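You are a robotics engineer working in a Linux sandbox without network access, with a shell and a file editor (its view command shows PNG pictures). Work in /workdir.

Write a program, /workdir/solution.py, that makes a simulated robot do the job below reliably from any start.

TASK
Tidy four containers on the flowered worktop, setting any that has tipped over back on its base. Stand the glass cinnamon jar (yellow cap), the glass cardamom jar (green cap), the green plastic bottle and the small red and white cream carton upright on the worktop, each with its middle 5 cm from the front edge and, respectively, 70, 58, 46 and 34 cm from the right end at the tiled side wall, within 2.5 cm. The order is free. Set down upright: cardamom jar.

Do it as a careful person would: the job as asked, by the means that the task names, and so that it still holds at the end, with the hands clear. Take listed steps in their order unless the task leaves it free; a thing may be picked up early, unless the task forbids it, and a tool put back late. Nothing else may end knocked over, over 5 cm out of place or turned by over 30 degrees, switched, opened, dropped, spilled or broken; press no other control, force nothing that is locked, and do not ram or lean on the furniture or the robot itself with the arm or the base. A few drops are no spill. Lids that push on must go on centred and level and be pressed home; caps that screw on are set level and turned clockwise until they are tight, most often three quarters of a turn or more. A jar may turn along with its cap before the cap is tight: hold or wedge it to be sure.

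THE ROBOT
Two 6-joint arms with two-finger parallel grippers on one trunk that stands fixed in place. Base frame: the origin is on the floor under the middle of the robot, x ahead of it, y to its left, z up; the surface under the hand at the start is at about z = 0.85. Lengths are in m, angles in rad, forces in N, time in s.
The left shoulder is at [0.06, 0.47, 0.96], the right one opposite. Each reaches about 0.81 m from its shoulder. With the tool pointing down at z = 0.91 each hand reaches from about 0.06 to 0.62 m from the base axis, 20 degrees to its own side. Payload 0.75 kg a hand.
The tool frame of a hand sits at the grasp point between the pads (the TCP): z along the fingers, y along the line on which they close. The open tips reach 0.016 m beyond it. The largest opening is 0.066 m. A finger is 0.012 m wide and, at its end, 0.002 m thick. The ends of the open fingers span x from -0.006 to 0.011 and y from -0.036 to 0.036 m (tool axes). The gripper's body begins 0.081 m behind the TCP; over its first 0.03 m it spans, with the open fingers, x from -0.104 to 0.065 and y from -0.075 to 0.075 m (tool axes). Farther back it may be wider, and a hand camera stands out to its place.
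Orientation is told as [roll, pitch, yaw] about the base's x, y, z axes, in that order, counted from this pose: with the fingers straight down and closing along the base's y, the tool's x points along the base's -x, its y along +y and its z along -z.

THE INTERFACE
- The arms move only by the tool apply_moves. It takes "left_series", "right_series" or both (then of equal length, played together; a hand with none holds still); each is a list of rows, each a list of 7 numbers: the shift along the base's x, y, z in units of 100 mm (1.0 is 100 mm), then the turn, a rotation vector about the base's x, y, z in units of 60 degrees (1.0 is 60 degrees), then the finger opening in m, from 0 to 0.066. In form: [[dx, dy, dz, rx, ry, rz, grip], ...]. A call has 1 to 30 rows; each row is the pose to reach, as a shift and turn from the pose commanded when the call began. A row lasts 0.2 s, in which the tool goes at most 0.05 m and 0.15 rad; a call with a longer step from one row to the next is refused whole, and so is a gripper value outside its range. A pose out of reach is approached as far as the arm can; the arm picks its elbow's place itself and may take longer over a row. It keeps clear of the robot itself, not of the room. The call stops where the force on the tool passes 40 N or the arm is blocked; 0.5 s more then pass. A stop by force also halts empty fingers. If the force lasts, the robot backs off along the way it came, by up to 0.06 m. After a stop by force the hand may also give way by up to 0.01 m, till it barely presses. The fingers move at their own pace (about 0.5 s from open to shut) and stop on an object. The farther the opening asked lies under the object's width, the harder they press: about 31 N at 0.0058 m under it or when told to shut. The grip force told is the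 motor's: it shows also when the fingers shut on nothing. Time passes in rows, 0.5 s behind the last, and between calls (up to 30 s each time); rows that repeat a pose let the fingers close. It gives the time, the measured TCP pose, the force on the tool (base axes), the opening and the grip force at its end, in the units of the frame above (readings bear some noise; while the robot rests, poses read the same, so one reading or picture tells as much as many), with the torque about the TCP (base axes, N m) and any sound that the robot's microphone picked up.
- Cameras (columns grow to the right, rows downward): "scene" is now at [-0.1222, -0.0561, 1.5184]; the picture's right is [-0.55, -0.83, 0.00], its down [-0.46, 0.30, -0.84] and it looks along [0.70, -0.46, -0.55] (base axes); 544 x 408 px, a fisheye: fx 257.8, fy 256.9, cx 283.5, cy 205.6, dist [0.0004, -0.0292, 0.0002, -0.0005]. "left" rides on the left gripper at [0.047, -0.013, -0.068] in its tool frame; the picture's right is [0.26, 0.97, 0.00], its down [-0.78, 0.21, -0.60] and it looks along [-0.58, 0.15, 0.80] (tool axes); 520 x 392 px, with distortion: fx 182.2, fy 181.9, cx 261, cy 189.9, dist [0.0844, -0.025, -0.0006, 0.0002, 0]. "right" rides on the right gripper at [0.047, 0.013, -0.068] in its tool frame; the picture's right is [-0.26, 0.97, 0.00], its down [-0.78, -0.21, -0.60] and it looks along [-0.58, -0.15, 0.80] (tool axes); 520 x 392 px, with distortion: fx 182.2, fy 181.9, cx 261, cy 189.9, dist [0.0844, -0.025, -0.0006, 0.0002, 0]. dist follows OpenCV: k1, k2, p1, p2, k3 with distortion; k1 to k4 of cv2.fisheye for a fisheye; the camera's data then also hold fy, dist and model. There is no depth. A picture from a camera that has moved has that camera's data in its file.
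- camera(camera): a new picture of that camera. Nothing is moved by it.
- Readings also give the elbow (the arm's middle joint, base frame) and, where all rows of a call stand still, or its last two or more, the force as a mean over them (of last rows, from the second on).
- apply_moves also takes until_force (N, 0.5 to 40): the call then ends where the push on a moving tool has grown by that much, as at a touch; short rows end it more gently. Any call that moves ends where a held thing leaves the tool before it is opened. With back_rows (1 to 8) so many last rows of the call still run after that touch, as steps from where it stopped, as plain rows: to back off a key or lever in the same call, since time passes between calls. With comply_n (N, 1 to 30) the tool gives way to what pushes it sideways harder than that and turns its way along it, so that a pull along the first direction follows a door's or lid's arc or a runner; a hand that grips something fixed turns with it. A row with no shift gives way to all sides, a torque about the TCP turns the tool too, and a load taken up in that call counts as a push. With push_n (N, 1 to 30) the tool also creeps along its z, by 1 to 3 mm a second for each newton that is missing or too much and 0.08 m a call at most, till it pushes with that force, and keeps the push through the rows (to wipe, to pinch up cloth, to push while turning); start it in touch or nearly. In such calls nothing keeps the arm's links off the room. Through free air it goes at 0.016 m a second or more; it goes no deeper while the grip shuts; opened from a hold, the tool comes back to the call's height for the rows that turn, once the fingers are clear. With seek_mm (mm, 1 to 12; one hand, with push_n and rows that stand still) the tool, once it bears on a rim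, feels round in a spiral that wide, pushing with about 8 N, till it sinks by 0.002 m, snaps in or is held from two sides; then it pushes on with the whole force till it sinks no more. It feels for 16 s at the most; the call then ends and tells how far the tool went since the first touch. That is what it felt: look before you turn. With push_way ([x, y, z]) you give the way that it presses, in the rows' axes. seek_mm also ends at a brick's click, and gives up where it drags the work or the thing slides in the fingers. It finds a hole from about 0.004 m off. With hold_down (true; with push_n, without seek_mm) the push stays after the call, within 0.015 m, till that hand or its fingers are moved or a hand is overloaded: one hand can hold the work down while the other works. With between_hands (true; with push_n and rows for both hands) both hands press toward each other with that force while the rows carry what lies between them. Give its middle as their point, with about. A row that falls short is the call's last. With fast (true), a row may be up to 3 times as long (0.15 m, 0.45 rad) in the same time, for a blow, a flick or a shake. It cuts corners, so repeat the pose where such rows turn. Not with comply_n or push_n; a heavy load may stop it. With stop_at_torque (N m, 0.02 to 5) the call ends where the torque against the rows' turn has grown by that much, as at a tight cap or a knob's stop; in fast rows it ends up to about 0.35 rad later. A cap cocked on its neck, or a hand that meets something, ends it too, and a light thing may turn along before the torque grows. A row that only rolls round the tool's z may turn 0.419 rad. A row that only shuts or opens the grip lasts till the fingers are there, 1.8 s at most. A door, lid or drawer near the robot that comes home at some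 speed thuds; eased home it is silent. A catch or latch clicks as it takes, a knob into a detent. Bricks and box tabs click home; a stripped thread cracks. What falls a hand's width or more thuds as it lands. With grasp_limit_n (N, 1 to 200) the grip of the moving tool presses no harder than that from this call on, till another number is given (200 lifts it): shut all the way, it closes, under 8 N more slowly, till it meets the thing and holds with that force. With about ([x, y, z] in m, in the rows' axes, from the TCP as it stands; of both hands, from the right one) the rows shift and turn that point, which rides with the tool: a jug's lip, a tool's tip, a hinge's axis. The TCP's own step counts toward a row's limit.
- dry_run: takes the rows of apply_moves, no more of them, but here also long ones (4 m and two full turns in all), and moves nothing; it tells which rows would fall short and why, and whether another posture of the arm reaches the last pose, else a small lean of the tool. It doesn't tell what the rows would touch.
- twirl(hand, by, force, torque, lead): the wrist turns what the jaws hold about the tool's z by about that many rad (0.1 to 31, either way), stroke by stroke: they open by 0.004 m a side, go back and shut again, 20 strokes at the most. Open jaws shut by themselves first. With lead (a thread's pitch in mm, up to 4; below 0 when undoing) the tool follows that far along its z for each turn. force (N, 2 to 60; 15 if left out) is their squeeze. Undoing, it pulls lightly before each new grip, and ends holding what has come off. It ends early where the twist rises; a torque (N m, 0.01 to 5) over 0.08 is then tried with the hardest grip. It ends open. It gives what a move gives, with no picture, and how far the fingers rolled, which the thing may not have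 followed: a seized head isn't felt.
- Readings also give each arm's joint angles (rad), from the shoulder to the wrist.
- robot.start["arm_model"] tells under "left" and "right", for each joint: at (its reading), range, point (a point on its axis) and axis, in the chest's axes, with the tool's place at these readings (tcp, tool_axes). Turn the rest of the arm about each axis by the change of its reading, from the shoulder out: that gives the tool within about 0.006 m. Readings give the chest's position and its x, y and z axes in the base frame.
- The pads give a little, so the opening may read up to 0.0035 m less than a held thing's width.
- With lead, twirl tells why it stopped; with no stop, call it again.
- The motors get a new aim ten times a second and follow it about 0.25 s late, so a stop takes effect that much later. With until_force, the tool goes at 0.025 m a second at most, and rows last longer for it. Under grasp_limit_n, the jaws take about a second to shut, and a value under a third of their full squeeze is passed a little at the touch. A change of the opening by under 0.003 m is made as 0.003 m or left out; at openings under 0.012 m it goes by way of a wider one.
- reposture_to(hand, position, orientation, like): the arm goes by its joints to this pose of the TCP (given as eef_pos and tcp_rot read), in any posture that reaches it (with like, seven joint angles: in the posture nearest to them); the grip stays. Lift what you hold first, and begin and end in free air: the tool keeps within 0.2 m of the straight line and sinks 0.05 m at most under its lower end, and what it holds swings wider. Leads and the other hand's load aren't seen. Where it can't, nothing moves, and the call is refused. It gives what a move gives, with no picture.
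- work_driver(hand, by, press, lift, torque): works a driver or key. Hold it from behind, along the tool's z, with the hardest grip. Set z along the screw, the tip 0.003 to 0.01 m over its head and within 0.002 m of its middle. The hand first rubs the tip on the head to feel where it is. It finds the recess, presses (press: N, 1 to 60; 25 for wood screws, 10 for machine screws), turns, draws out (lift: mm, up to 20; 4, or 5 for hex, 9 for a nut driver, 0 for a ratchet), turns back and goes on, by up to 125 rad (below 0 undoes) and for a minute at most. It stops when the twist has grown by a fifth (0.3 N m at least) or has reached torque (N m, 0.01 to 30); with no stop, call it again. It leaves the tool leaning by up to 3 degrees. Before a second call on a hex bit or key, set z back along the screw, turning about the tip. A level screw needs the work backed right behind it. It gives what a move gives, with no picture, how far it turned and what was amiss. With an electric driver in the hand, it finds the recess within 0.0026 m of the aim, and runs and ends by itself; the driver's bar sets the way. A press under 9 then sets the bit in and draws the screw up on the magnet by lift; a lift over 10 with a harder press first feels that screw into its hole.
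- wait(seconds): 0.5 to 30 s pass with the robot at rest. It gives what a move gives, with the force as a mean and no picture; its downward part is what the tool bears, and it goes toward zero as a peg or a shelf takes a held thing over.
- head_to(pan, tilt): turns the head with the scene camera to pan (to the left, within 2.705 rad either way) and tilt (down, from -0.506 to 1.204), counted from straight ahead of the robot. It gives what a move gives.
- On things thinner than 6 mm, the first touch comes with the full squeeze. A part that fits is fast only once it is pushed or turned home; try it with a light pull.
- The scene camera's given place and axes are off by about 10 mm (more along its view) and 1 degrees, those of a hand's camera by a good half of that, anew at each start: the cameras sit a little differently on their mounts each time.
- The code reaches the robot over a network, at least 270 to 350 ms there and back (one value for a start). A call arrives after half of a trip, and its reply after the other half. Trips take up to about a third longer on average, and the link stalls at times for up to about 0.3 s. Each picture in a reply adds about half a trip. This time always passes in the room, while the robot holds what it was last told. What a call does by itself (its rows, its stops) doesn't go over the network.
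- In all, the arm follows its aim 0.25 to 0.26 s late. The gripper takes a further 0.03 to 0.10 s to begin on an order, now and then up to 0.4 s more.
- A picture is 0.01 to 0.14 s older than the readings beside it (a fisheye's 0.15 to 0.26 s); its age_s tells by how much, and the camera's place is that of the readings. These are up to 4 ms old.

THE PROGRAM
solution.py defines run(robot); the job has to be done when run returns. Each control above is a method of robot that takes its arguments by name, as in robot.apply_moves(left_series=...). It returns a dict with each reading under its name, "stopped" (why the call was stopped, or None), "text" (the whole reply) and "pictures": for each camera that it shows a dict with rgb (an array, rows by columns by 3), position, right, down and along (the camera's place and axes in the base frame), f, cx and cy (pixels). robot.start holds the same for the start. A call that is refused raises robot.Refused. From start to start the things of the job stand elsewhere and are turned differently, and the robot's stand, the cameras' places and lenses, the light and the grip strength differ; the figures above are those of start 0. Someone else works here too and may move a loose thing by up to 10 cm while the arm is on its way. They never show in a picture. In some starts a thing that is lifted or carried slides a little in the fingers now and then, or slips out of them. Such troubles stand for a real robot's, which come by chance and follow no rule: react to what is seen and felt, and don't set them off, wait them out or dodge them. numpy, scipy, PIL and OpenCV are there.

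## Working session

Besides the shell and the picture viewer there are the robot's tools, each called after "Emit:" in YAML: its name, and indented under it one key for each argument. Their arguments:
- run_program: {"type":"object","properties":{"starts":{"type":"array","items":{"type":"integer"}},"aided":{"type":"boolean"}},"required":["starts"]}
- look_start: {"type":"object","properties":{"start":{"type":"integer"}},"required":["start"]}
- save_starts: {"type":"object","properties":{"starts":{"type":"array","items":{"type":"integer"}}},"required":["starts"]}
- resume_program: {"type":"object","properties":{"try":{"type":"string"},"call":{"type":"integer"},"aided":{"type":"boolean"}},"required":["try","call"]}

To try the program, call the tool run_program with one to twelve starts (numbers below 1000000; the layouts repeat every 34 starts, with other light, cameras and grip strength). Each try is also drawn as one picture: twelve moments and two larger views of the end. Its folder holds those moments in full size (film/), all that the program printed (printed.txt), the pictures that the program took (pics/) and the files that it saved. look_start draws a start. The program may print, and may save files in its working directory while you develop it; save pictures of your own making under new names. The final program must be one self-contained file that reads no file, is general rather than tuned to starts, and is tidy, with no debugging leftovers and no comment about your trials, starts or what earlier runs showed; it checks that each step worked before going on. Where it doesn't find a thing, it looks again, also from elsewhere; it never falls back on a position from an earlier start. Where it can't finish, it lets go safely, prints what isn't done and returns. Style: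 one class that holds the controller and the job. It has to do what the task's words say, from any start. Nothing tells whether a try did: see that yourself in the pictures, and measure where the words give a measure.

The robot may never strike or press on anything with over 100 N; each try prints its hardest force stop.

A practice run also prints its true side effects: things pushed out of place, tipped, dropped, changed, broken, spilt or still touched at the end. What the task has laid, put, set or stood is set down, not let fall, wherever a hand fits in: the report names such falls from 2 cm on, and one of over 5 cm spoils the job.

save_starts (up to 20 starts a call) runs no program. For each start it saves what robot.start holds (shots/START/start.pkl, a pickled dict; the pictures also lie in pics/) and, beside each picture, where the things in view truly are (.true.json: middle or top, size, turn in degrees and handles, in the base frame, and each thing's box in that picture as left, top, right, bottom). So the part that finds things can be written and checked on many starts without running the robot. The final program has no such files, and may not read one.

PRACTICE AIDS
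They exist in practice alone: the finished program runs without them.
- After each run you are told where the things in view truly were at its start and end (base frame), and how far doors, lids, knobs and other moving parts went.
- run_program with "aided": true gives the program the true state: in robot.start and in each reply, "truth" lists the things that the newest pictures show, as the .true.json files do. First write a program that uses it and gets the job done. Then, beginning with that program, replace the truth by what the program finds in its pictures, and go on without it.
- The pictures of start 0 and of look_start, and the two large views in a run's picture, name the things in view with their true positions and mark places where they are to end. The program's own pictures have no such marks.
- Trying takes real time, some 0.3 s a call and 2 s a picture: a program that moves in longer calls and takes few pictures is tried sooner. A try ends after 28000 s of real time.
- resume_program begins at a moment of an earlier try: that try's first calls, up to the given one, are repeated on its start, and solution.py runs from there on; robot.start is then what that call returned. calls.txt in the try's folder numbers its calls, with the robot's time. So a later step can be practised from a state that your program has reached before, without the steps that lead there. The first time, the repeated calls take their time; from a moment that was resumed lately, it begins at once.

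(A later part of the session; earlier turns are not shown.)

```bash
    def check_hold(self, arm):
        """Measure how the held container sits: it can slide and swivel between the pads."""
        thing = arm.held
        thing.pose = self.tool_pose(arm) @ arm.hold
        views = [self.hand_view(arm), self.scene_view()]
        tool = views[0].pose @ inv(arm.mount)
        self.update(views[1:])

        def seated(x):
            return tool @ self.motion(np.array([x[0], 0, x[1], 0, 15 * x[2], 0])) @ arm.hold

        def cost(x):
            return 60 * norm(x) - self.support(views, thing, seated(x))[0]

        starts = 0.01 * np.array(list(itertools.product((-1, 0, 1), (-1, 0, 1), range(-4, 5))))
        best = min(starts, key=cost)
        for reach in (0.005, -0.003):
            best = self.descend(cost, best, reach)
        thing.pose = seated(best)
        arm.hold = inv(self.tool_pose(arm)) @ thing.pose

    # ---------------------------------------------------------------- kinematics

    def read_pose(self, side):
        turn = Rotation.from_euler("xyz", self.state[side + "_tcp_rot"]).as_rotvec()
        return self.shift(self.state[side + "_eef_pos"]) @ self.rotation(turn) @ self.TOOL_DOWN

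    def opening(self, arm):
        return self.state[arm.side + "_gripper_width"]

    def joints(self, arm):
        return self.solve_links(arm, inv(arm.shoulder) @ self.read_pose(arm.side))

    def chain(self, arm, joints):
        """Poses of the elbow, the wrist and the tool, seen from the shoulder."""
        q = np.moveaxis(joints, -1, 0)
        upper, fore, hand = (self.shift([0, 0, length]) for length in arm.links)
        elbow = self.turn("z", q[0]) @ self.turn("y", q[1]) @ upper
        wrist = elbow @ self.turn("y", q[2]) @ fore
        tool = wrist @ self.turn("z", q[3]) @ self.turn("y", q[4]) @ self.turn("z", q[5]) @ hand
        return elbow, wrist, tool

    def solve_links(self, arm, tool):
        """The inverse of chain; out of reach, the elbow comes out straight."""
        upper, fore, hand = arm.links
        x, y, z = np.moveaxis(tool[..., :3, 3] - hand * tool[..., :3, 2], -1, 0)
        heading = np.arctan2(y, x)
        bend = np.arccos(np.clip((x * x + y * y + z * z - upper ** 2 - fore ** 2)
                                 / (2 * upper * fore), -1, 1))
        lean = (np.arctan2(np.hypot(x, y), z)
                - np.arctan2(fore * np.sin(bend), upper + fore * np.cos(bend)))
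        m = self.turn("y", -lean - bend) @ self.turn("z", -heading) @ tool
        return np.stack([heading, lean, bend, np.arctan2(m[..., 1, 2], m[..., 0, 2]),
                         np.arccos(np.clip(m[..., 2, 2], -1, 1)),
                         np.arctan2(m[..., 2, 1], -m[..., 2, 0])], axis=-1)

    def tool_pose(self, arm, joints=None):
        """Where the tool truly is at these joint readings (or at the present ones)."""
        joints = self.joints(arm) if joints is None else joints
        return (arm.shoulder @ self.motion(arm.error[6:12])
                @ self.chain(arm, joints + arm.error[:6])[2] @ self.motion(arm.error[12:]))

    def solve(self, arm, pose):
        """The joint readings at which the tool truly has this pose."""
        tool = (inv(arm.shoulder @ self.motion(arm.error[6:12])) @ pose
                @ inv(self.motion(arm.error[12:])))
        return self.solve_links(arm, tool) - arm.error[:6]

    # -------------------------------------------------------------------- motion

    def command(self, arm, steps, **options):
        """Play shifts and turns; True if the arm was neither stopped nor short of reach."""
        rows = [[*(10 * step[:3]).tolist(), *(3 / np.pi * step[3:]).tolist(), arm.grip]
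                for step in steps]
        self.state = self.robot.apply_moves(**{arm.side + "_series": rows}, **options)
        if self.state["stopped"] or "out of reach" in self.state["text"]:
            arm.lag = np.zeros(6)
            return False
        return True

    def set_grip(self, arm, opening, squeeze=200):
        arm.grip = opening
        self.command(arm, np.zeros((4, 6)), grasp_limit_n=squeeze)

    def lead(self, arm, path):
        """The commands that make the soft joints, which trail by their friction, follow a path."""
        reach = norm(self.chain(arm, path)[1][:, :2, 3], axis=1)
        commands = [path[0] + arm.lag]
        for joints, step, radius in zip(path[1:], np.diff(path, axis=0), reach):
            rising = np.array([0.004, -0.002, 0.003, 0.004, 0.005, 0.005])
            falling = -np.array([0.003, 0.006 + 0.065 * radius, 0.016, 0.004, 0.004, 0.005])
            share = self.ramp(abs(step), 0.0001, 0.0008)
            arm.lag = arm.lag + share * (np.where(step > 0, rising, falling) - arm.lag)
            commands.append(joints + arm.lag)
        return np.array(commands)

    @staticmethod
    def resample(path, marks, wanted):
        return np.column_stack([np.interp(wanted, marks, column) for column in path.T])

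    def subdivide(self, path, step):
        marks = np.append(0, np.cumsum(abs(np.diff(path, axis=0)).max(axis=1) + 1e-9))
        return self.resample(path, marks, np.linspace(0, marks[-1], int(marks[-1] / step) + 2))

    def follow(self, arm, path, speed):
        """Move through these joint readings, easing in and out; True if all went well."""
        path = self.lead(arm, self.subdivide(np.vstack([self.joints(arm), path]), 0.03))
        poses = self.chain(arm, path)[2]
        steps = norm(self.difference(poses[1:], poses[:-1]).reshape(-1, 2, 3), axis=2)
        marks = np.append(0, np.cumsum((steps / speed).max(axis=1) + 1e-9))
        ends = np.linspace(0, marks[-1], int(marks[-1] / 25) + 2)
        for begin, end in zip(ends, ends[1:]):
            rows = np.arange(int(end - begin) + 3)
            pace = np.minimum(np.minimum(rows + 1, rows[::-1] + 1), 3)
            shares = np.concatenate([[0], np.cumsum(pace) / pace.sum(), [1]])
            poses = self.chain(arm, self.resample(path, marks, begin + (end - begin) * shares))[2]
            if not self.command(arm, self.difference(poses[1:], poses[0])):
                return False
        return True

    def line(self, arm, pose):
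        """Joint readings along the straight way from the tool's pose to this one."""
        start = self.tool_pose(arm)
        way = self.difference(pose, start)
        return self.solve(arm, np.array([self.nudged(start, way * share)
                                         for share in np.linspace(0, 1, 9)]))

    def reach(self, arm, pose, within=np.inf):
        """Go straight to a pose, then take up what the joints fell short by."""
        path = self.line(arm, pose)
        if not self.possible(path, slack=0.04) or not self.follow(arm, path, self.GENTLE):
            return False
        for _ in range(3):
            if norm(self.difference(pose, self.tool_pose(arm))[:3]) < within:
                break
            joints = self.joints(arm)
            wanted = np.where(abs(path[-1] - joints) > 0.0025, path[-1], joints)
            if not self.follow(arm, wanted, self.GENTLE):
                return False
        return True

    def travel(self, arm, goal):
        """Take the empty hand to these joint readings by a clear way."""
        start = self.joints(arm)
        if abs(goal - start).max() < 0.08:
            return True
        shares = self.random.uniform(0, 1, (150, 1))
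        vias = (start + shares * (goal - start) + [0, -0.3, 0, 0, 0, 0]
                + self.random.normal(0, 0.3, (150, 6)))
        vias = np.clip(vias, self.JOINT_LOW + self.JOINT_EASE, self.JOINT_HIGH - self.JOINT_EASE)
        vias = np.vstack([(start + goal) / 2, vias])
        lengths = norm(vias - start, axis=1) + norm(vias - goal, axis=1)
        wanted = min(0.04, self.arm_gap(arm, np.array([start, goal])).min() - 0.002)
        best, widest = None, min(wanted, self.LEAST_GAP) - 0.001
        for via in vias[np.argsort(lengths)]:
            path = self.subdivide(np.array([start, via, goal]), 0.04)
            gap = self.arm_gap(arm, path, over_top=0).min()
            if gap > widest:
                best, widest = path, gap
            if gap >= wanted:
                break
        return best is not None and self.follow(arm, best, self.FREE)

    def park(self):
        """Raise both hands out of the head camera's view of the worktop."""
        for arm in self.arms:
            if not self.travel(arm, self.PARKED):
                self.withdraw(arm)
                self.travel(arm, self.PARKED)

    def backed_off(self, pose, distance):
        """Tool poses back along the fingers and upward, in the plane between the pads."""
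        up = np.array([0, 0, 1]) - pose[..., 2:3, 1] * pose[..., :3, 1]
        way = up - pose[..., :3, 2]
        way = way / norm(way, axis=-1, keepdims=True)
        return self.shift(np.multiply.outer(distance, way)) @ pose

    def withdraw(self, arm):
        pose = self.tool_pose(arm)
        return any(self.reach(arm, self.backed_off(pose, distance))
                   for distance in (self.HOVER, self.NEAR))

    # ------------------------------------------------------------------ planning

    def balls(self, arm, joints, opening):
        """Centres and radii of balls that cover the hand and the arm."""
        finger = self.FINGER_BALLS + [0, opening / 2, 0, 0]
        camera = [*self.apply(arm.camera.pose, [0, 0, -0.008]), 0.017]
        hand = np.vstack([finger, finger * [1, -1, 1, 1], self.BODY_BALLS, camera])
        elbow, wrist, _ = self.chain(arm, joints + arm.error[:6])
        back = np.outer(np.linspace(0, -0.25, 7), [0, 0, 1])
        centres = [self.apply(self.tool_pose(arm, joints), hand[:, :3]),
                   self.apply(arm.shoulder @ wrist, back), self.apply(arm.shoulder @ elbow, back)]
        return np.concatenate(centres, axis=-2), np.append(hand[:, 3], [0.038] * 2 * len(back))

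    @staticmethod
    def signed(excess):
        """Distance from a solid, given by how far a point exceeds it along each axis."""
        return norm(np.maximum(excess, 0), axis=0) + np.minimum(np.max(excess, axis=0), 0)

    def room_gap(self, places):
        places = places[..., None, :]
        excess = np.maximum(self.KEEP_OUT[:, 0] - places, places - self.KEEP_OUT[:, 1])
        return self.signed(np.moveaxis(excess, -1, 0)).min(axis=-1)

    def thing_gap(self, thing, pose, points):
        """Distances of points from a container; rough for those that are far from it."""
        points = self.apply(inv(pose), points)
        gaps = norm(points - thing.middle, axis=-1) - thing.middle[2] - 0.01
        near = gaps < 0.09
        x, y, z = points[near].T[..., None]
        low, high = thing.sections[:-1].T, thing.sections[1:].T
        share = self.ramp(z, low[0], high[0] + 1e-9)
        wide, deep = (low[k] + share * (high[k] - low[k]) for k in (1, 2))
        if thing.square:
            sideways = self.signed([abs(x) - wide, abs(y) - deep])
        else:
            sideways = np.hypot(x, y) * (1 - 1 / (np.hypot(x / wide, y / deep) + 1e-9))
        gaps[near] = self.signed([sideways, np.maximum(low[0] - z, z - high[0])]).min(axis=-1)
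        return gaps

    def gap(self, points, but=None):
        """Distances of points from the room and the containers."""
        gaps = [self.thing_gap(thing, thing.pose, points) for thing in self.found(but)]
        return np.min([self.room_gap(self.apply(inv(self.corner), points)), *gaps], axis=0)

    def arm_gap(self, arm, joints, opening=OPEN, but=None, over_top=0.025):
        """The arm's least distance from anything; the worktop may be nearer by over_top."""
        centres, radii = self.balls(arm, joints, opening)
        height = centres[..., 2] - radii - self.TOP
        height = np.where(height > self.LEAST_GAP, height + over_top, height)
        return np.minimum(self.gap(centres, but) - radii, height).min(axis=-1)

    def littered(self, points):
        """For each list of points, how nearly (0 to 1) it brushes small things on the cloth."""
        x, y, z = np.moveaxis(self.apply(inv(self.corner), points), -1, 0)
        aside = map_coordinates(self.litter, [x / self.CELL, y / self.CELL], order=0,
                                mode="nearest")
        return self.ramp(np.maximum(aside, z - self.LITTER_HEIGHT), 0.008, 0).max(axis=-1)

    def possible(self, path, slack=0.0):
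        """Whether paths (along the first axis) keep within the joints' ranges, without jumps."""
        inside = (path > self.JOINT_LOW - slack) & (path < self.JOINT_HIGH + slack)
        return inside.all(axis=(0, -1)) & (abs(np.diff(path, axis=0)) < 0.7).all(axis=(0, -1))

    def strain(self, path, slack=0.0):
        """The cost of paths for coming near the joints' limits."""
        room = np.minimum(path - self.JOINT_LOW, self.JOINT_HIGH - path)
        cost = (self.ramp(room, self.JOINT_EASE, 0) ** 2).max(axis=0).sum(axis=-1)
        return np.where(self.possible(path, slack), cost, np.inf)

    def crowding(self, gaps, least=LEAST_GAP):
        """The cost of paths for these gaps along them."""
        cost = self.ramp(gaps, self.EASY_GAP, 0) ** 2
        return np.where(gaps.min(axis=0) > least, 2 * (cost.max(axis=0) + cost.mean(axis=0)),
                        np.inf)

    def access(self, arm, thing, tools):
        """The cost of bringing the open hand to each of these poses, or away from it."""
        paths = self.solve(arm, self.backed_off(tools, np.linspace(0, self.HOVER, 6)))
        cost = self.strain(paths)
        able = np.isfinite(cost)
        if able.any():
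            cost[able] += self.crowding(self.arm_gap(arm, paths[:, able], but=thing))
            cost[able] += self.littered(self.balls(arm, paths[0, able], self.OPEN)[0])
        return cost

    def grips(self, arm, thing):
        """Usable grips as (cost, the tool's pose in the container's frame), the best first.

        A lying container is best taken with the hand leaning halfway toward its cap:
        the hand then leans as far the other way once the container stands.
        """
        if self.upright(thing.pose):
            sides = np.arange(0, 360, 90 if thing.square else 30)
            leans, best = (0, 20, 40, 60), 10
        else:
            sides, leans, best = (0,), (40, 45, 55, 65, 75, 85), 45
        choices = np.radians(list(itertools.product(sides, leans, (-90, 90))))
        side, lean, roll = choices.T
        grips = (self.shift([0, 0, thing.grip_at]) @ self.turn("z", side)
                 @ self.turn("x", np.pi - lean) @ self.turn("z", roll) @ inv(self.shift(self.PAD)))
        cost = self.access(arm, thing, thing.pose @ grips) + abs(lean - np.radians(best))
        centres, radii = self.balls(arm, self.solve(arm, thing.pose @ grips), self.OPEN)
        body = (self.thing_gap(thing, thing.pose, centres) - radii)[:, 2 * len(self.FINGER_BALLS):]
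        cost[body.min(axis=1) < 0.008] = np.inf
        cost += self.random.uniform(0, 0.5 * thing.failures, len(cost))
        return [(cost[k], grips[k]) for k in np.argsort(cost) if np.isfinite(cost[k])]

    def righting(self, pose):
        """The shortest turn that stands a container up."""
        axis = np.cross(pose[:3, 2], [0, 0, 1])
        return axis / (norm(axis) + 1e-12) * np.arccos(np.clip(pose[2, 2], -1, 1))

    def stood(self, pose, spot, spin):
        """The pose after righting it, spinning it about the vertical and moving it to a spot."""
        return (self.shift(spot) @ self.turn("z", spin) @ self.rotation(self.righting(pose))
                @ self.shift(-pose[:3, 3]) @ pose)

    def routes(self, thing, spot, spin):
        """Ways (time, way, pose) to bring a container upright over a spot, and their costs."""
        time = np.linspace(0, 1, 29)[:, None]
        timings = ((0, .6, .4, 1, .4, 1), (0, 1, 0, 1, 0, 1), (0, .5, 0, .5, .5, 1),
                   (.4, 1, 0, .6, 0, 1))
        detours = [(0, 0)] + [(size * np.cos(angle), size * np.sin(angle))
                              for size in (0.06, 0.14) for angle in np.arange(8) * np.pi / 4]
        ways = np.array([[*timing, *detour, rise] for timing in timings for detour in detours
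                         for rise in (0, 0.02, 0.06, 0.14)])
        tilting, spinning, moving = (self.ramp(time, ways[:, k], ways[:, k + 1]) for k in (0, 2, 4))
        held = self.apply(thing.pose, [0, 0, thing.grip_at])
        poses = (self.turn("z", spin * spinning)
                 @ self.rotation(tilting[..., None] * self.righting(thing.pose))
                 @ self.shift(-held) @ thing.pose)
        poses[..., :2, 3] += (held[:2] + moving[..., None] * (spot - held)[:2]
                              + np.sin(np.pi * time)[..., None] * ways[:, 6:8])
        lowest = (poses[..., 2, :3] @ thing.rings.reshape(-1, 3).T).min(axis=-1)
        rise = ways[:, 8] * self.ramp(np.minimum(time, 1 - time), 0, 0.15)
        poses[..., 2, 3] = self.TOP + self.CARRY_HEIGHT + rise - lowest
        cost = 4 * norm(ways[:, 6:8], axis=1) + 30 * ways[:, 8]
        if thing.heavy:
            # Held by its neck, a heavy thing trails its base: pull it lengthwise only.
            step = np.diff(poses[..., :2, 3], axis=0)
            axis = poses[1:, :, :2, 2]
            astray = norm(step, axis=-1) * norm(axis, axis=-1) - (step * axis).sum(axis=-1)
            cost += 20 * astray.sum(axis=0)
        return poses, cost

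    def plan_carry(self, arm, thing, grip, spot, budget=np.inf, slack=0.0):
        """The best way, within the budget, to stand a gripped container on a spot, or None."""
        spins = np.radians(np.arange(-180, 181, 15))
        ends = self.access(arm, thing, self.stood(thing.pose, spot, spins) @ grip)
        ends += 0.4 * abs(spins)
        heights = thing.sections[:, 0]
        skin = self.resample(thing.rings.reshape(len(heights), -1), heights,
                             np.linspace(0, heights[-1], 9)).reshape(-1, 3)
        touching = min(self.gap(self.apply(thing.pose, skin), thing).min(), self.LEAST_GAP)
        best = None
        for k in np.argsort(ends)[:8]:
            if ends[k] >= budget:
                break
            poses, costs = self.routes(thing, spot, spins[k])
            paths = self.solve(arm, poses @ grip)
            costs += ends[k] + self.strain(paths, slack)
            for way in np.argsort(costs):
                if costs[way] >= budget:
                    break
                points = self.apply(poses[:, way], skin)
                cost = costs[way] + self.crowding(self.gap(points, thing).min(axis=1),
                                                  touching - 0.002)
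                if cost < budget:
                    gaps = self.arm_gap(arm, paths[:, way], thing.grip_width, thing)
                    cost += self.crowding(gaps) + 1.5 * self.littered(points).max()
                if cost < budget:
                    best = Record(cost=cost, path=paths[:, way])
                    budget = cost - 0.1
        return best

    def plan(self, thing, spot):
        """The best arm and grip with which to stand a container on a spot, or None."""
        outline = self.apply(self.shift(spot), thing.rings * [0.7, 0.7, 1])
        if self.gap(outline, thing).min() < self.LEAST_GAP:
            return None
        options = [(cost, arm, grip) for arm in self.arms
                   for cost, grip in self.grips(arm, thing)[:8]]
        best, budget = None, 12.0
        for cost, arm, grip in sorted(options, key=lambda option: option[0]):
            carry = self.plan_carry(arm, thing, grip, spot, budget - cost)
            if carry:
                best = Record(thing=thing, spot=spot, arm=arm, grip=grip, cost=cost + carry.cost)
                budget = best.cost - 0.1
        return best

    def spare_spots(self, thing):
        """Free places behind the row where a container can stand for a while, the nearest first."""
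        spots = self.grid(self.corner, np.arange(0.12, 0.3, 0.05), np.arange(0.15, 0.86, 0.05))
        spots = spots.reshape(-1, 3)
        room = self.gap(spots + [0, 0, 0.03], thing)
        away = norm(spots - self.apply(thing.pose, [0, 0, thing.grip_at]), axis=1)
        cost = away + norm(spots - thing.goal, axis=1) - 4 * np.minimum(room, 0.12)
        foot = self.apply(self.shift(spots), np.vstack([thing.rings[0], thing.rings[0] / 2]))
        usable = (room > 0.06) & (self.littered(foot) == 0)
        if self.upright(thing.pose):
            usable &= norm(spots - thing.pose[:3, 3], axis=1) > 0.08
        return spots[usable][np.argsort(cost[usable])][:4]

    def next_move(self):
        """The next move: to a goal where that is possible, otherwise to a spare spot."""
        waiting = sorted((thing for thing in self.found() if not self.done(thing)),
                         key=lambda thing: (thing.failures // 2, -thing.from_wall))
        moves = []
        for thing in waiting:
            move = self.plan(thing, thing.goal)
            if move and move.cost < 3:
                return move
            moves += [move] if move else []
        if moves:
            return min(moves, key=lambda move: move.cost)
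        for thing in sorted(waiting, key=lambda thing: self.upright(thing.pose)):
            for spot in self.spare_spots(thing):
                move = self.plan(thing, spot)
                if move:
                    return move
        return None

    # ------------------------------------------------------------------- the job

    def miss(self, thing):
        return norm((self.apply(thing.pose, thing.middle) - thing.goal)[:2])

    def done(self, thing):
        return (thing.pose is not None and self.upright(thing.pose)
                and self.miss(thing) < self.NEAR_ENOUGH)

    def still_there(self, arm, thing):
        """Look again from close by; False if the container is no longer where it was."""
        before = thing.pose
        scene = self.scene_view()
        self.update([scene])
        seen, thing.pose = thing.pose, before
        views = [self.hand_view(arm), scene]
        pose = self.refine(views, thing, before)
        evidence, area = self.support(views, thing, pose)
        if self.upright(before) and not thing.square:
            pose = self.shift(pose[:3, 3] - before[:3, 3]) @ before
        moved = norm(self.apply(pose, thing.rings) - self.apply(before, thing.rings), axis=-1).max()
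        there = evidence > 0.12 * area and moved < 0.02
        thing.pose = pose if there or seen is None else seen
        return there

    def pick(self, move):
        """Close in on the container, looking at each stop, and grip it; True if it is held."""
        arm, thing = move.arm, move.thing

        def stop(distance):
            return self.backed_off(thing.pose @ move.grip, distance)

        if not self.travel(arm, self.solve(arm, stop(self.HOVER))):
            return False
        self.reach(arm, stop(self.HOVER))
        for distance in (self.NEAR, 0.0):
            if not self.still_there(arm, thing):
                return False
            clear = self.arm_gap(arm, self.line(arm, stop(distance)), but=thing).min() > 0
            if not clear or not self.reach(arm, stop(distance), within=0.002):
                return False
        self.set_grip(arm, 0.0, thing.squeeze)
        if not self.gripping(arm, thing):
            return False
        # The pads centre and square up what they close on.
        slip = self.difference(inv(self.tool_pose(arm)) @ thing.pose @ move.grip, np.eye(4))
        arm.held, arm.hold = thing, self.motion(slip * [1, 0, 1, 0, 1, 0]) @ inv(move.grip)
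        return True

    def gripping(self, arm, thing):
        return abs(self.opening(arm) - thing.grip_width + 0.002) < 0.008

    def carry(self, arm, spot):
        """Bring the held container upright over the spot; True once it is seen to be so."""
        thing = arm.held
        for _ in range(3):
            thing.pose = self.tool_pose(arm) @ arm.hold
            carry = self.plan_carry(arm, thing, inv(arm.hold), spot, slack=0.03)
            if carry is None:
                return False
            self.follow(arm, carry.path, self.LADEN)
            if self.opening(arm) < 0.008:
                arm.held = None
                return False
            self.state = self.robot.wait(seconds=0.5)
            self.check_hold(arm)
            if (norm(self.righting(thing.pose)) < 0.12
                    and norm((thing.pose[:3, 3] - spot)[:2]) < 0.03):
                return True
        return False

    def set_down(self, arm, spot=None):
        """Lower the held container, upright on a spot or as it is, until the worktop bears it."""
        thing = arm.held
        pose = self.tool_pose(arm) @ arm.hold
        if spot is not None:
            pose = self.stood(pose, spot, 0.0)
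            self.reach(arm, self.shift([0, 0, 0.008]) @ pose @ inv(arm.hold), within=0.003)
        drop = self.apply(pose, thing.rings)[..., 2].min() - self.TOP
        target = self.shift([0, 0, -drop]) @ pose @ inv(arm.hold)
        self.reach(arm, target)
        stalls = 0
        for _ in range(12):
            height = self.tool_pose(arm)[2, 3]
            target[2, 3] = height - 0.003
            moved = self.reach(arm, target)
            stalls += not moved or height - self.tool_pose(arm)[2, 3] < 0.0012
            if stalls == 2:
                break
        thing.pose = self.tool_pose(arm) @ arm.hold
        arm.held = None

    def let_go(self, arm):
        """Put down whatever the hand still holds, open it and draw it back."""
        if arm.held is not None:
            self.set_down(arm)
        if arm.grip != self.OPEN:
            self.set_grip(arm, self.OPEN)
        if self.arm_gap(arm, self.joints(arm), over_top=0) < self.EASY_GAP:
            self.withdraw(arm)

    def perform(self, move):
        arm = move.arm
        if self.pick(move) and self.carry(arm, move.spot):
            self.set_down(arm, move.spot)
        else:
            move.thing.failures += 1
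        self.let_go(arm)

    def tidy(self):
        for arm in self.arms:
            self.reach(arm, self.shift([0, 0, 0.04]) @ self.tool_pose(arm))
            self.follow(arm, self.PARKED, self.FREE)
        if not self.measure_worktop():
            print("The worktop's front edge and side wall were not found.")
            return
        self.survey()
        for _ in range(self.MOST_MOVES):
            move = self.next_move()
            if move is None:
                return
            if not move.arm.sightings:
                self.look_around(move.arm)
            if move.arm.sightings:
                self.perform(move)
            self.survey()

    def report(self):
        for thing in self.things:
            if thing.pose is None:
                print(f"Not done: the {thing.name} was not found.")
            elif not self.upright(thing.pose):
                print(f"Not done: the {thing.name} is not upright.")
            else:
                print(f"{'Done' if self.done(thing) else 'Not done'}: the {thing.name} stands "
                      f"{100 * self.miss(thing):.1f} cm from its place.")

    def run(self):
        try:
            self.tidy()
        except self.robot.Refused as refusal:
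            print(f"Stopped, as the robot refused a call: {refusal}")
            for arm in self.arms:
                if arm.grip != self.OPEN:
                    self.let_go(arm)
        self.report()


def run(robot):
    WorktopTidier(robot).run()
E
cat > recorder.py <<'E'


# ---- development recorder
import pickle, time, traceback
class _Rec:
    def __init__(s, robot):
        s._r = robot; s.start = robot.start; s.Refused = robot.Refused; s.log = [('start', {}, robot.start)]; s.truth = {}
    def __getattr__(s, name):
        def f(**k):
            o = getattr(s._r, name)(**k); s.log.append((name, k, o))
            if o.get('pictures'):
                for t in o.get('truth') or []: s.truth[t['name']] = t
            extra = [l for l in o['text'].split('\n') if name != 'camera' and not l.startswith(('t:', 'left_', 'right_', 'chest', 'head pan', 'left joints', 'right joints'))]
            if extra: s.say('  !!', name, extra)
            return o
        return f
    def say(s, *a):
        open('trace.txt', 'a').write(f"[{len(s.log)-1}] " + ' '.join(str(x) for x in a) + '\n')
_N = {'green bottle': 'washing-up liquid', 'cream carton': 'single cream carton', 'cinnamon jar': 'spice jar', 'cardamom jar': 'cardamom jar'}
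def _mm(a): return np.round(np.asarray(a) * 1000).astype(int).tolist()
def _desc(T, r, th):
    if th.pose is None: return th.name + ' None'
    h = {'green bottle': .1125, 'cream carton': .0665}.get(th.name, .05)
    c = T.apply(th.pose, [0, 0, h]); yaw = np.degrees(np.arctan2(th.pose[1, 0], th.pose[0, 0])); tilt = np.degrees(np.arccos(np.clip(th.pose[2, 2], -1, 1)))
    s = f"{th.name.split()[0]} {_mm(c)} y{yaw:.0f} t{tilt:.0f}"
    t = r.truth.get(_N[th.name])
    if t:
        per = 360 if tilt > 45 else 90 if th.square else 180
        s += f" (err {_mm(c - t['centre'])} y{(yaw - t['yaw'] + per / 2) % per - per / 2:.0f} true t{t['tilt']})"
    return s
def _hook(T, r):
    def wrap(name, after):
        f = getattr(T, name)
        def g(*a, **k):
            t = time.process_time(); o = f(*a, **k); m = after(o, *a, **k)
            if m is not None: r.say(name, m, '' if time.process_time() - t < 2 else f'cpu {time.process_time() - t:.0f}')
            return o
        setattr(T, name, g)
    T.snaps = []; ag = [0]
    def snap(v, tag): T.snaps.append((len(r.log) - 1, tag, Record(**{k: x for k, x in vars(v).items() if k not in ('evidence', 'area', 'dark')}), [t.pose for t in T.things]))
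    last = {}
    def hv(o, arm, raw=None):
        last['hand'] = o
        d = T.difference(o.pose @ inv(arm.mount), last['guess'] @ inv(arm.mount))
        return f"{arm.side} agree {ag[0]:.2f} d {_mm(d)}" if raw is not None or ag[0] < .82 or norm(d[:3]) > .003 or arm.held else None
    wrap('align', lambda o, *a: ag.__setitem__(0, o[1]))
    wrap('match_cloth', lambda o, v, **k: last.__setitem__('guess', v.pose))
    wrap('hand_view', hv)
    wrap('scene_view', lambda o: last.__setitem__('scene', o))
    q = lambda v, th: '-' if th.pose is None else '%.0f/%.0f' % T.support([v], th, th.pose)
    wrap('measure_worktop', lambda o: f"{o} {_mm(T.corner[:2, 3]) if o else ''} {_mm(T.corner[1, 0]) if o else ''} mount {_mm(T.difference(T.head_mount, np.eye(4)))}")
    wrap('survey', lambda o: (snap(last['scene'], 'survey'), ' | '.join(_desc(T, r, t) + ' ' + q(last['scene'], t) for t in T.things))[1])
    wrap('next_move', lambda o: 'none' if o is None else f"{o.thing.name} {o.arm.side} cost {o.cost:.2f} spot {_mm(o.spot[:2])} lean {np.degrees(np.arccos(-o.grip[2, 2])):.0f} t={T.state['t']}")
    def both(th, tag):
        snap(last['hand'], tag); snap(last['scene'], tag)
        return f"{_desc(T, r, th)} {q(last['hand'], th)} {q(last['scene'], th)}"
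    wrap('still_there', lambda o, arm, th: f"{o} " + both(th, 'near'))
    wrap('check_hold', lambda o, arm: both(arm.held, 'held') + f" tcp in thing {_mm(inv(arm.hold)[:3, 3])} lean {np.degrees(np.arccos(-arm.hold[2, 2])):.0f} w {T.opening(arm)}" if arm.held else 'lost')
    wrap('set_grip', lambda o, arm, *a, **k: f"{T.opening(arm)} {T.state[arm.side + '_gripper_force']} N")
    wrap('reach', lambda o, arm, pose, within=9: f"{o} off {_mm(T.difference(T.tool_pose(arm), pose)[:3])} z {T.tool_pose(arm)[2, 3]:.4f} F {T.state[arm.side + '_ft_force']}" if (VERBOSE and (within < 1 or arm.held)) or not o else None)
    for n in ('pick', 'carry', 'travel', 'withdraw'): wrap(n, lambda o, *a, **k: None if o else 'FAILED')
VERBOSE = True
def run(robot):
    r = _Rec(robot); T = WorktopTidier(r); _hook(T, r)
    try: T.run()
    except Exception: r.say(traceback.format_exc()); raise
    finally:
        r.say('end t', T.state['t'], 'cpu', round(time.process_time()))
        pickle.dump((r.log, T.snaps, T.white, T.corner), open('log.pkl', 'wb'))
E
cat > build.sh <<'E'
#!/bin/bash
cd /workdir/dev; if [ "$1" = final ]; then cp core.py ../solution.py; else cat core.py recorder.py $1 > ../solution.py; fi
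E
chmod +x build.sh
cat > u1.py <<'E'
import pickle,time,sys,numpy as np,cv2
from core import *
from geo import save
class Fake:
    Refused=KeyError
    def __init__(s,start): s.start=start; s.q=[]
    def head_to(s,**k): pass
    def camera(s,camera): return s.q.pop(0)
def overlay(T,v,poses=None,z=1):
    im=cv2.resize((255*(v.rgb/255)**.75).astype(np.uint8),None,fx=z,fy=z,interpolation=cv2.INTER_CUBIC)
    for th,p in zip(T.things,poses or [t.pose for t in T.things]):
        if p is None: continue
        r,c,l=T.paint(v,th,p,z); r0=r[0,0]*z+z-(r[:,0]==r[0,0]).sum(); c0=c[0]*z+z-(c==c[0]).sum()
        for k in np.unique(l)[1:]:
            cs,_=cv2.findContours((l==k).astype(np.uint8),cv2.RETR_LIST,cv2.CHAIN_APPROX_NONE,offset=(int(c0),int(r0)))
            for cc in cs: im[cc[::2,0,1],cc[::2,0,0]]=(255,0,255)
    cs,_=cv2.findContours(cv2.resize(v.free.astype(np.uint8),None,fx=z,fy=z),cv2.RETR_LIST,cv2.CHAIN_APPROX_NONE); cv2.drawContours(im,cs,-1,(0,255,255),1)
    return im
if __name__=='__main__':
  exec(open('recorder.py').read())
  ims=[]
  for s in (3,11,20,34):
    L=pickle.load(open(f'../runs/004_start{s}/log.pkl','rb')); R=Fake(L[0][2]); T=WorktopTidier(R)
    R.truth={t['name']:t for n,k,o in L for t in o['truth']}
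    S=[o for n,k,o in L[1:] if 'scene' in o['pictures']]; R.q=S[1:]+S[:1]*2; T.state=L[3][2]
    t=time.time(); print(s,T.measure_worktop(),T.corner[:2,3].round(4),T.corner[1,0].round(4),time.time()-t)
    t=time.time(); v=T.scene_view(); T.update([v]); T.map_cloth(v); print(time.time()-t)
    for th in T.things: print('  ',_desc(T,R,th),np.round(T.support([v],th,th.pose),1))
    ims.append(overlay(T,v,z=3)[330:780,560:1340])
    for arm in T.arms:
        P=[(L[i-1][2],T.make_view(o['pictures'][arm.side])) for i,(n,k,o) in enumerate(L) if i and arm.side in o['pictures']][:12]
        T.state=P[0][0]; arm.mount=T.fit_hand_mount(arm,[arm.camera.rgb,P[0][1].rgb,P[1][1].rgb]); t=time.time(); res=[]
        for st,p in P:
            T.state=st; n=len(arm.sightings); hv=T.hand_view(arm,p); res.append(len(arm.sightings)-n)
        print('  ',arm.side,res,_mm(arm.error),(time.time()-t)/len(P))
    t=time.time(); m=T.next_move(); print(m.thing.name,m.arm.side,m.cost,time.time()-t)
  save('a',np.vstack([np.hstack(ims[:2]),np.hstack(ims[2:])]))
E
python3 u1.py
```

```text
3 True [ 0.2173 -0.6675] -0.0025 3.5225515365600586
0.8850698471069336
   green [378, -289, 875] y-91 t90 (err [0, 2, 0] y-1 true t90) [21.1 41.3]Traceback (most recent call last):
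  File "/workdir/dev/u1.py", line 28, in <module>
    for th in T.things: print('  ',_desc(T,R,th),np.round(T.support([v],th,th.pose),1))
                                                          ~~~~~~~~~^^^^^^^^^^^^^^^^
  File "/workdir/dev/core.py", line 584, in support
    rows, columns, looks = self.paint(view, thing, pose, zoom)
                           ~~~~~~~~~~^^^^^^^^^^^^^^^^^^^^^^^^^
  File "/workdir/dev/core.py", line 557, in paint
    pixels, inside = self.project(view, self.apply(pose, thing.rings))
                                        ~~~~~~~~~~^^^^^^^^^^^^^^^^^^^
  File "/workdir/dev/core.py", line 163, in apply
    offset = pose[:3, 3] if pose.ndim == 2 else pose[..., None, :3, 3]
                            ^^^^^^^^^
AttributeError: 'NoneType' object has no attribute 'ndim'
```

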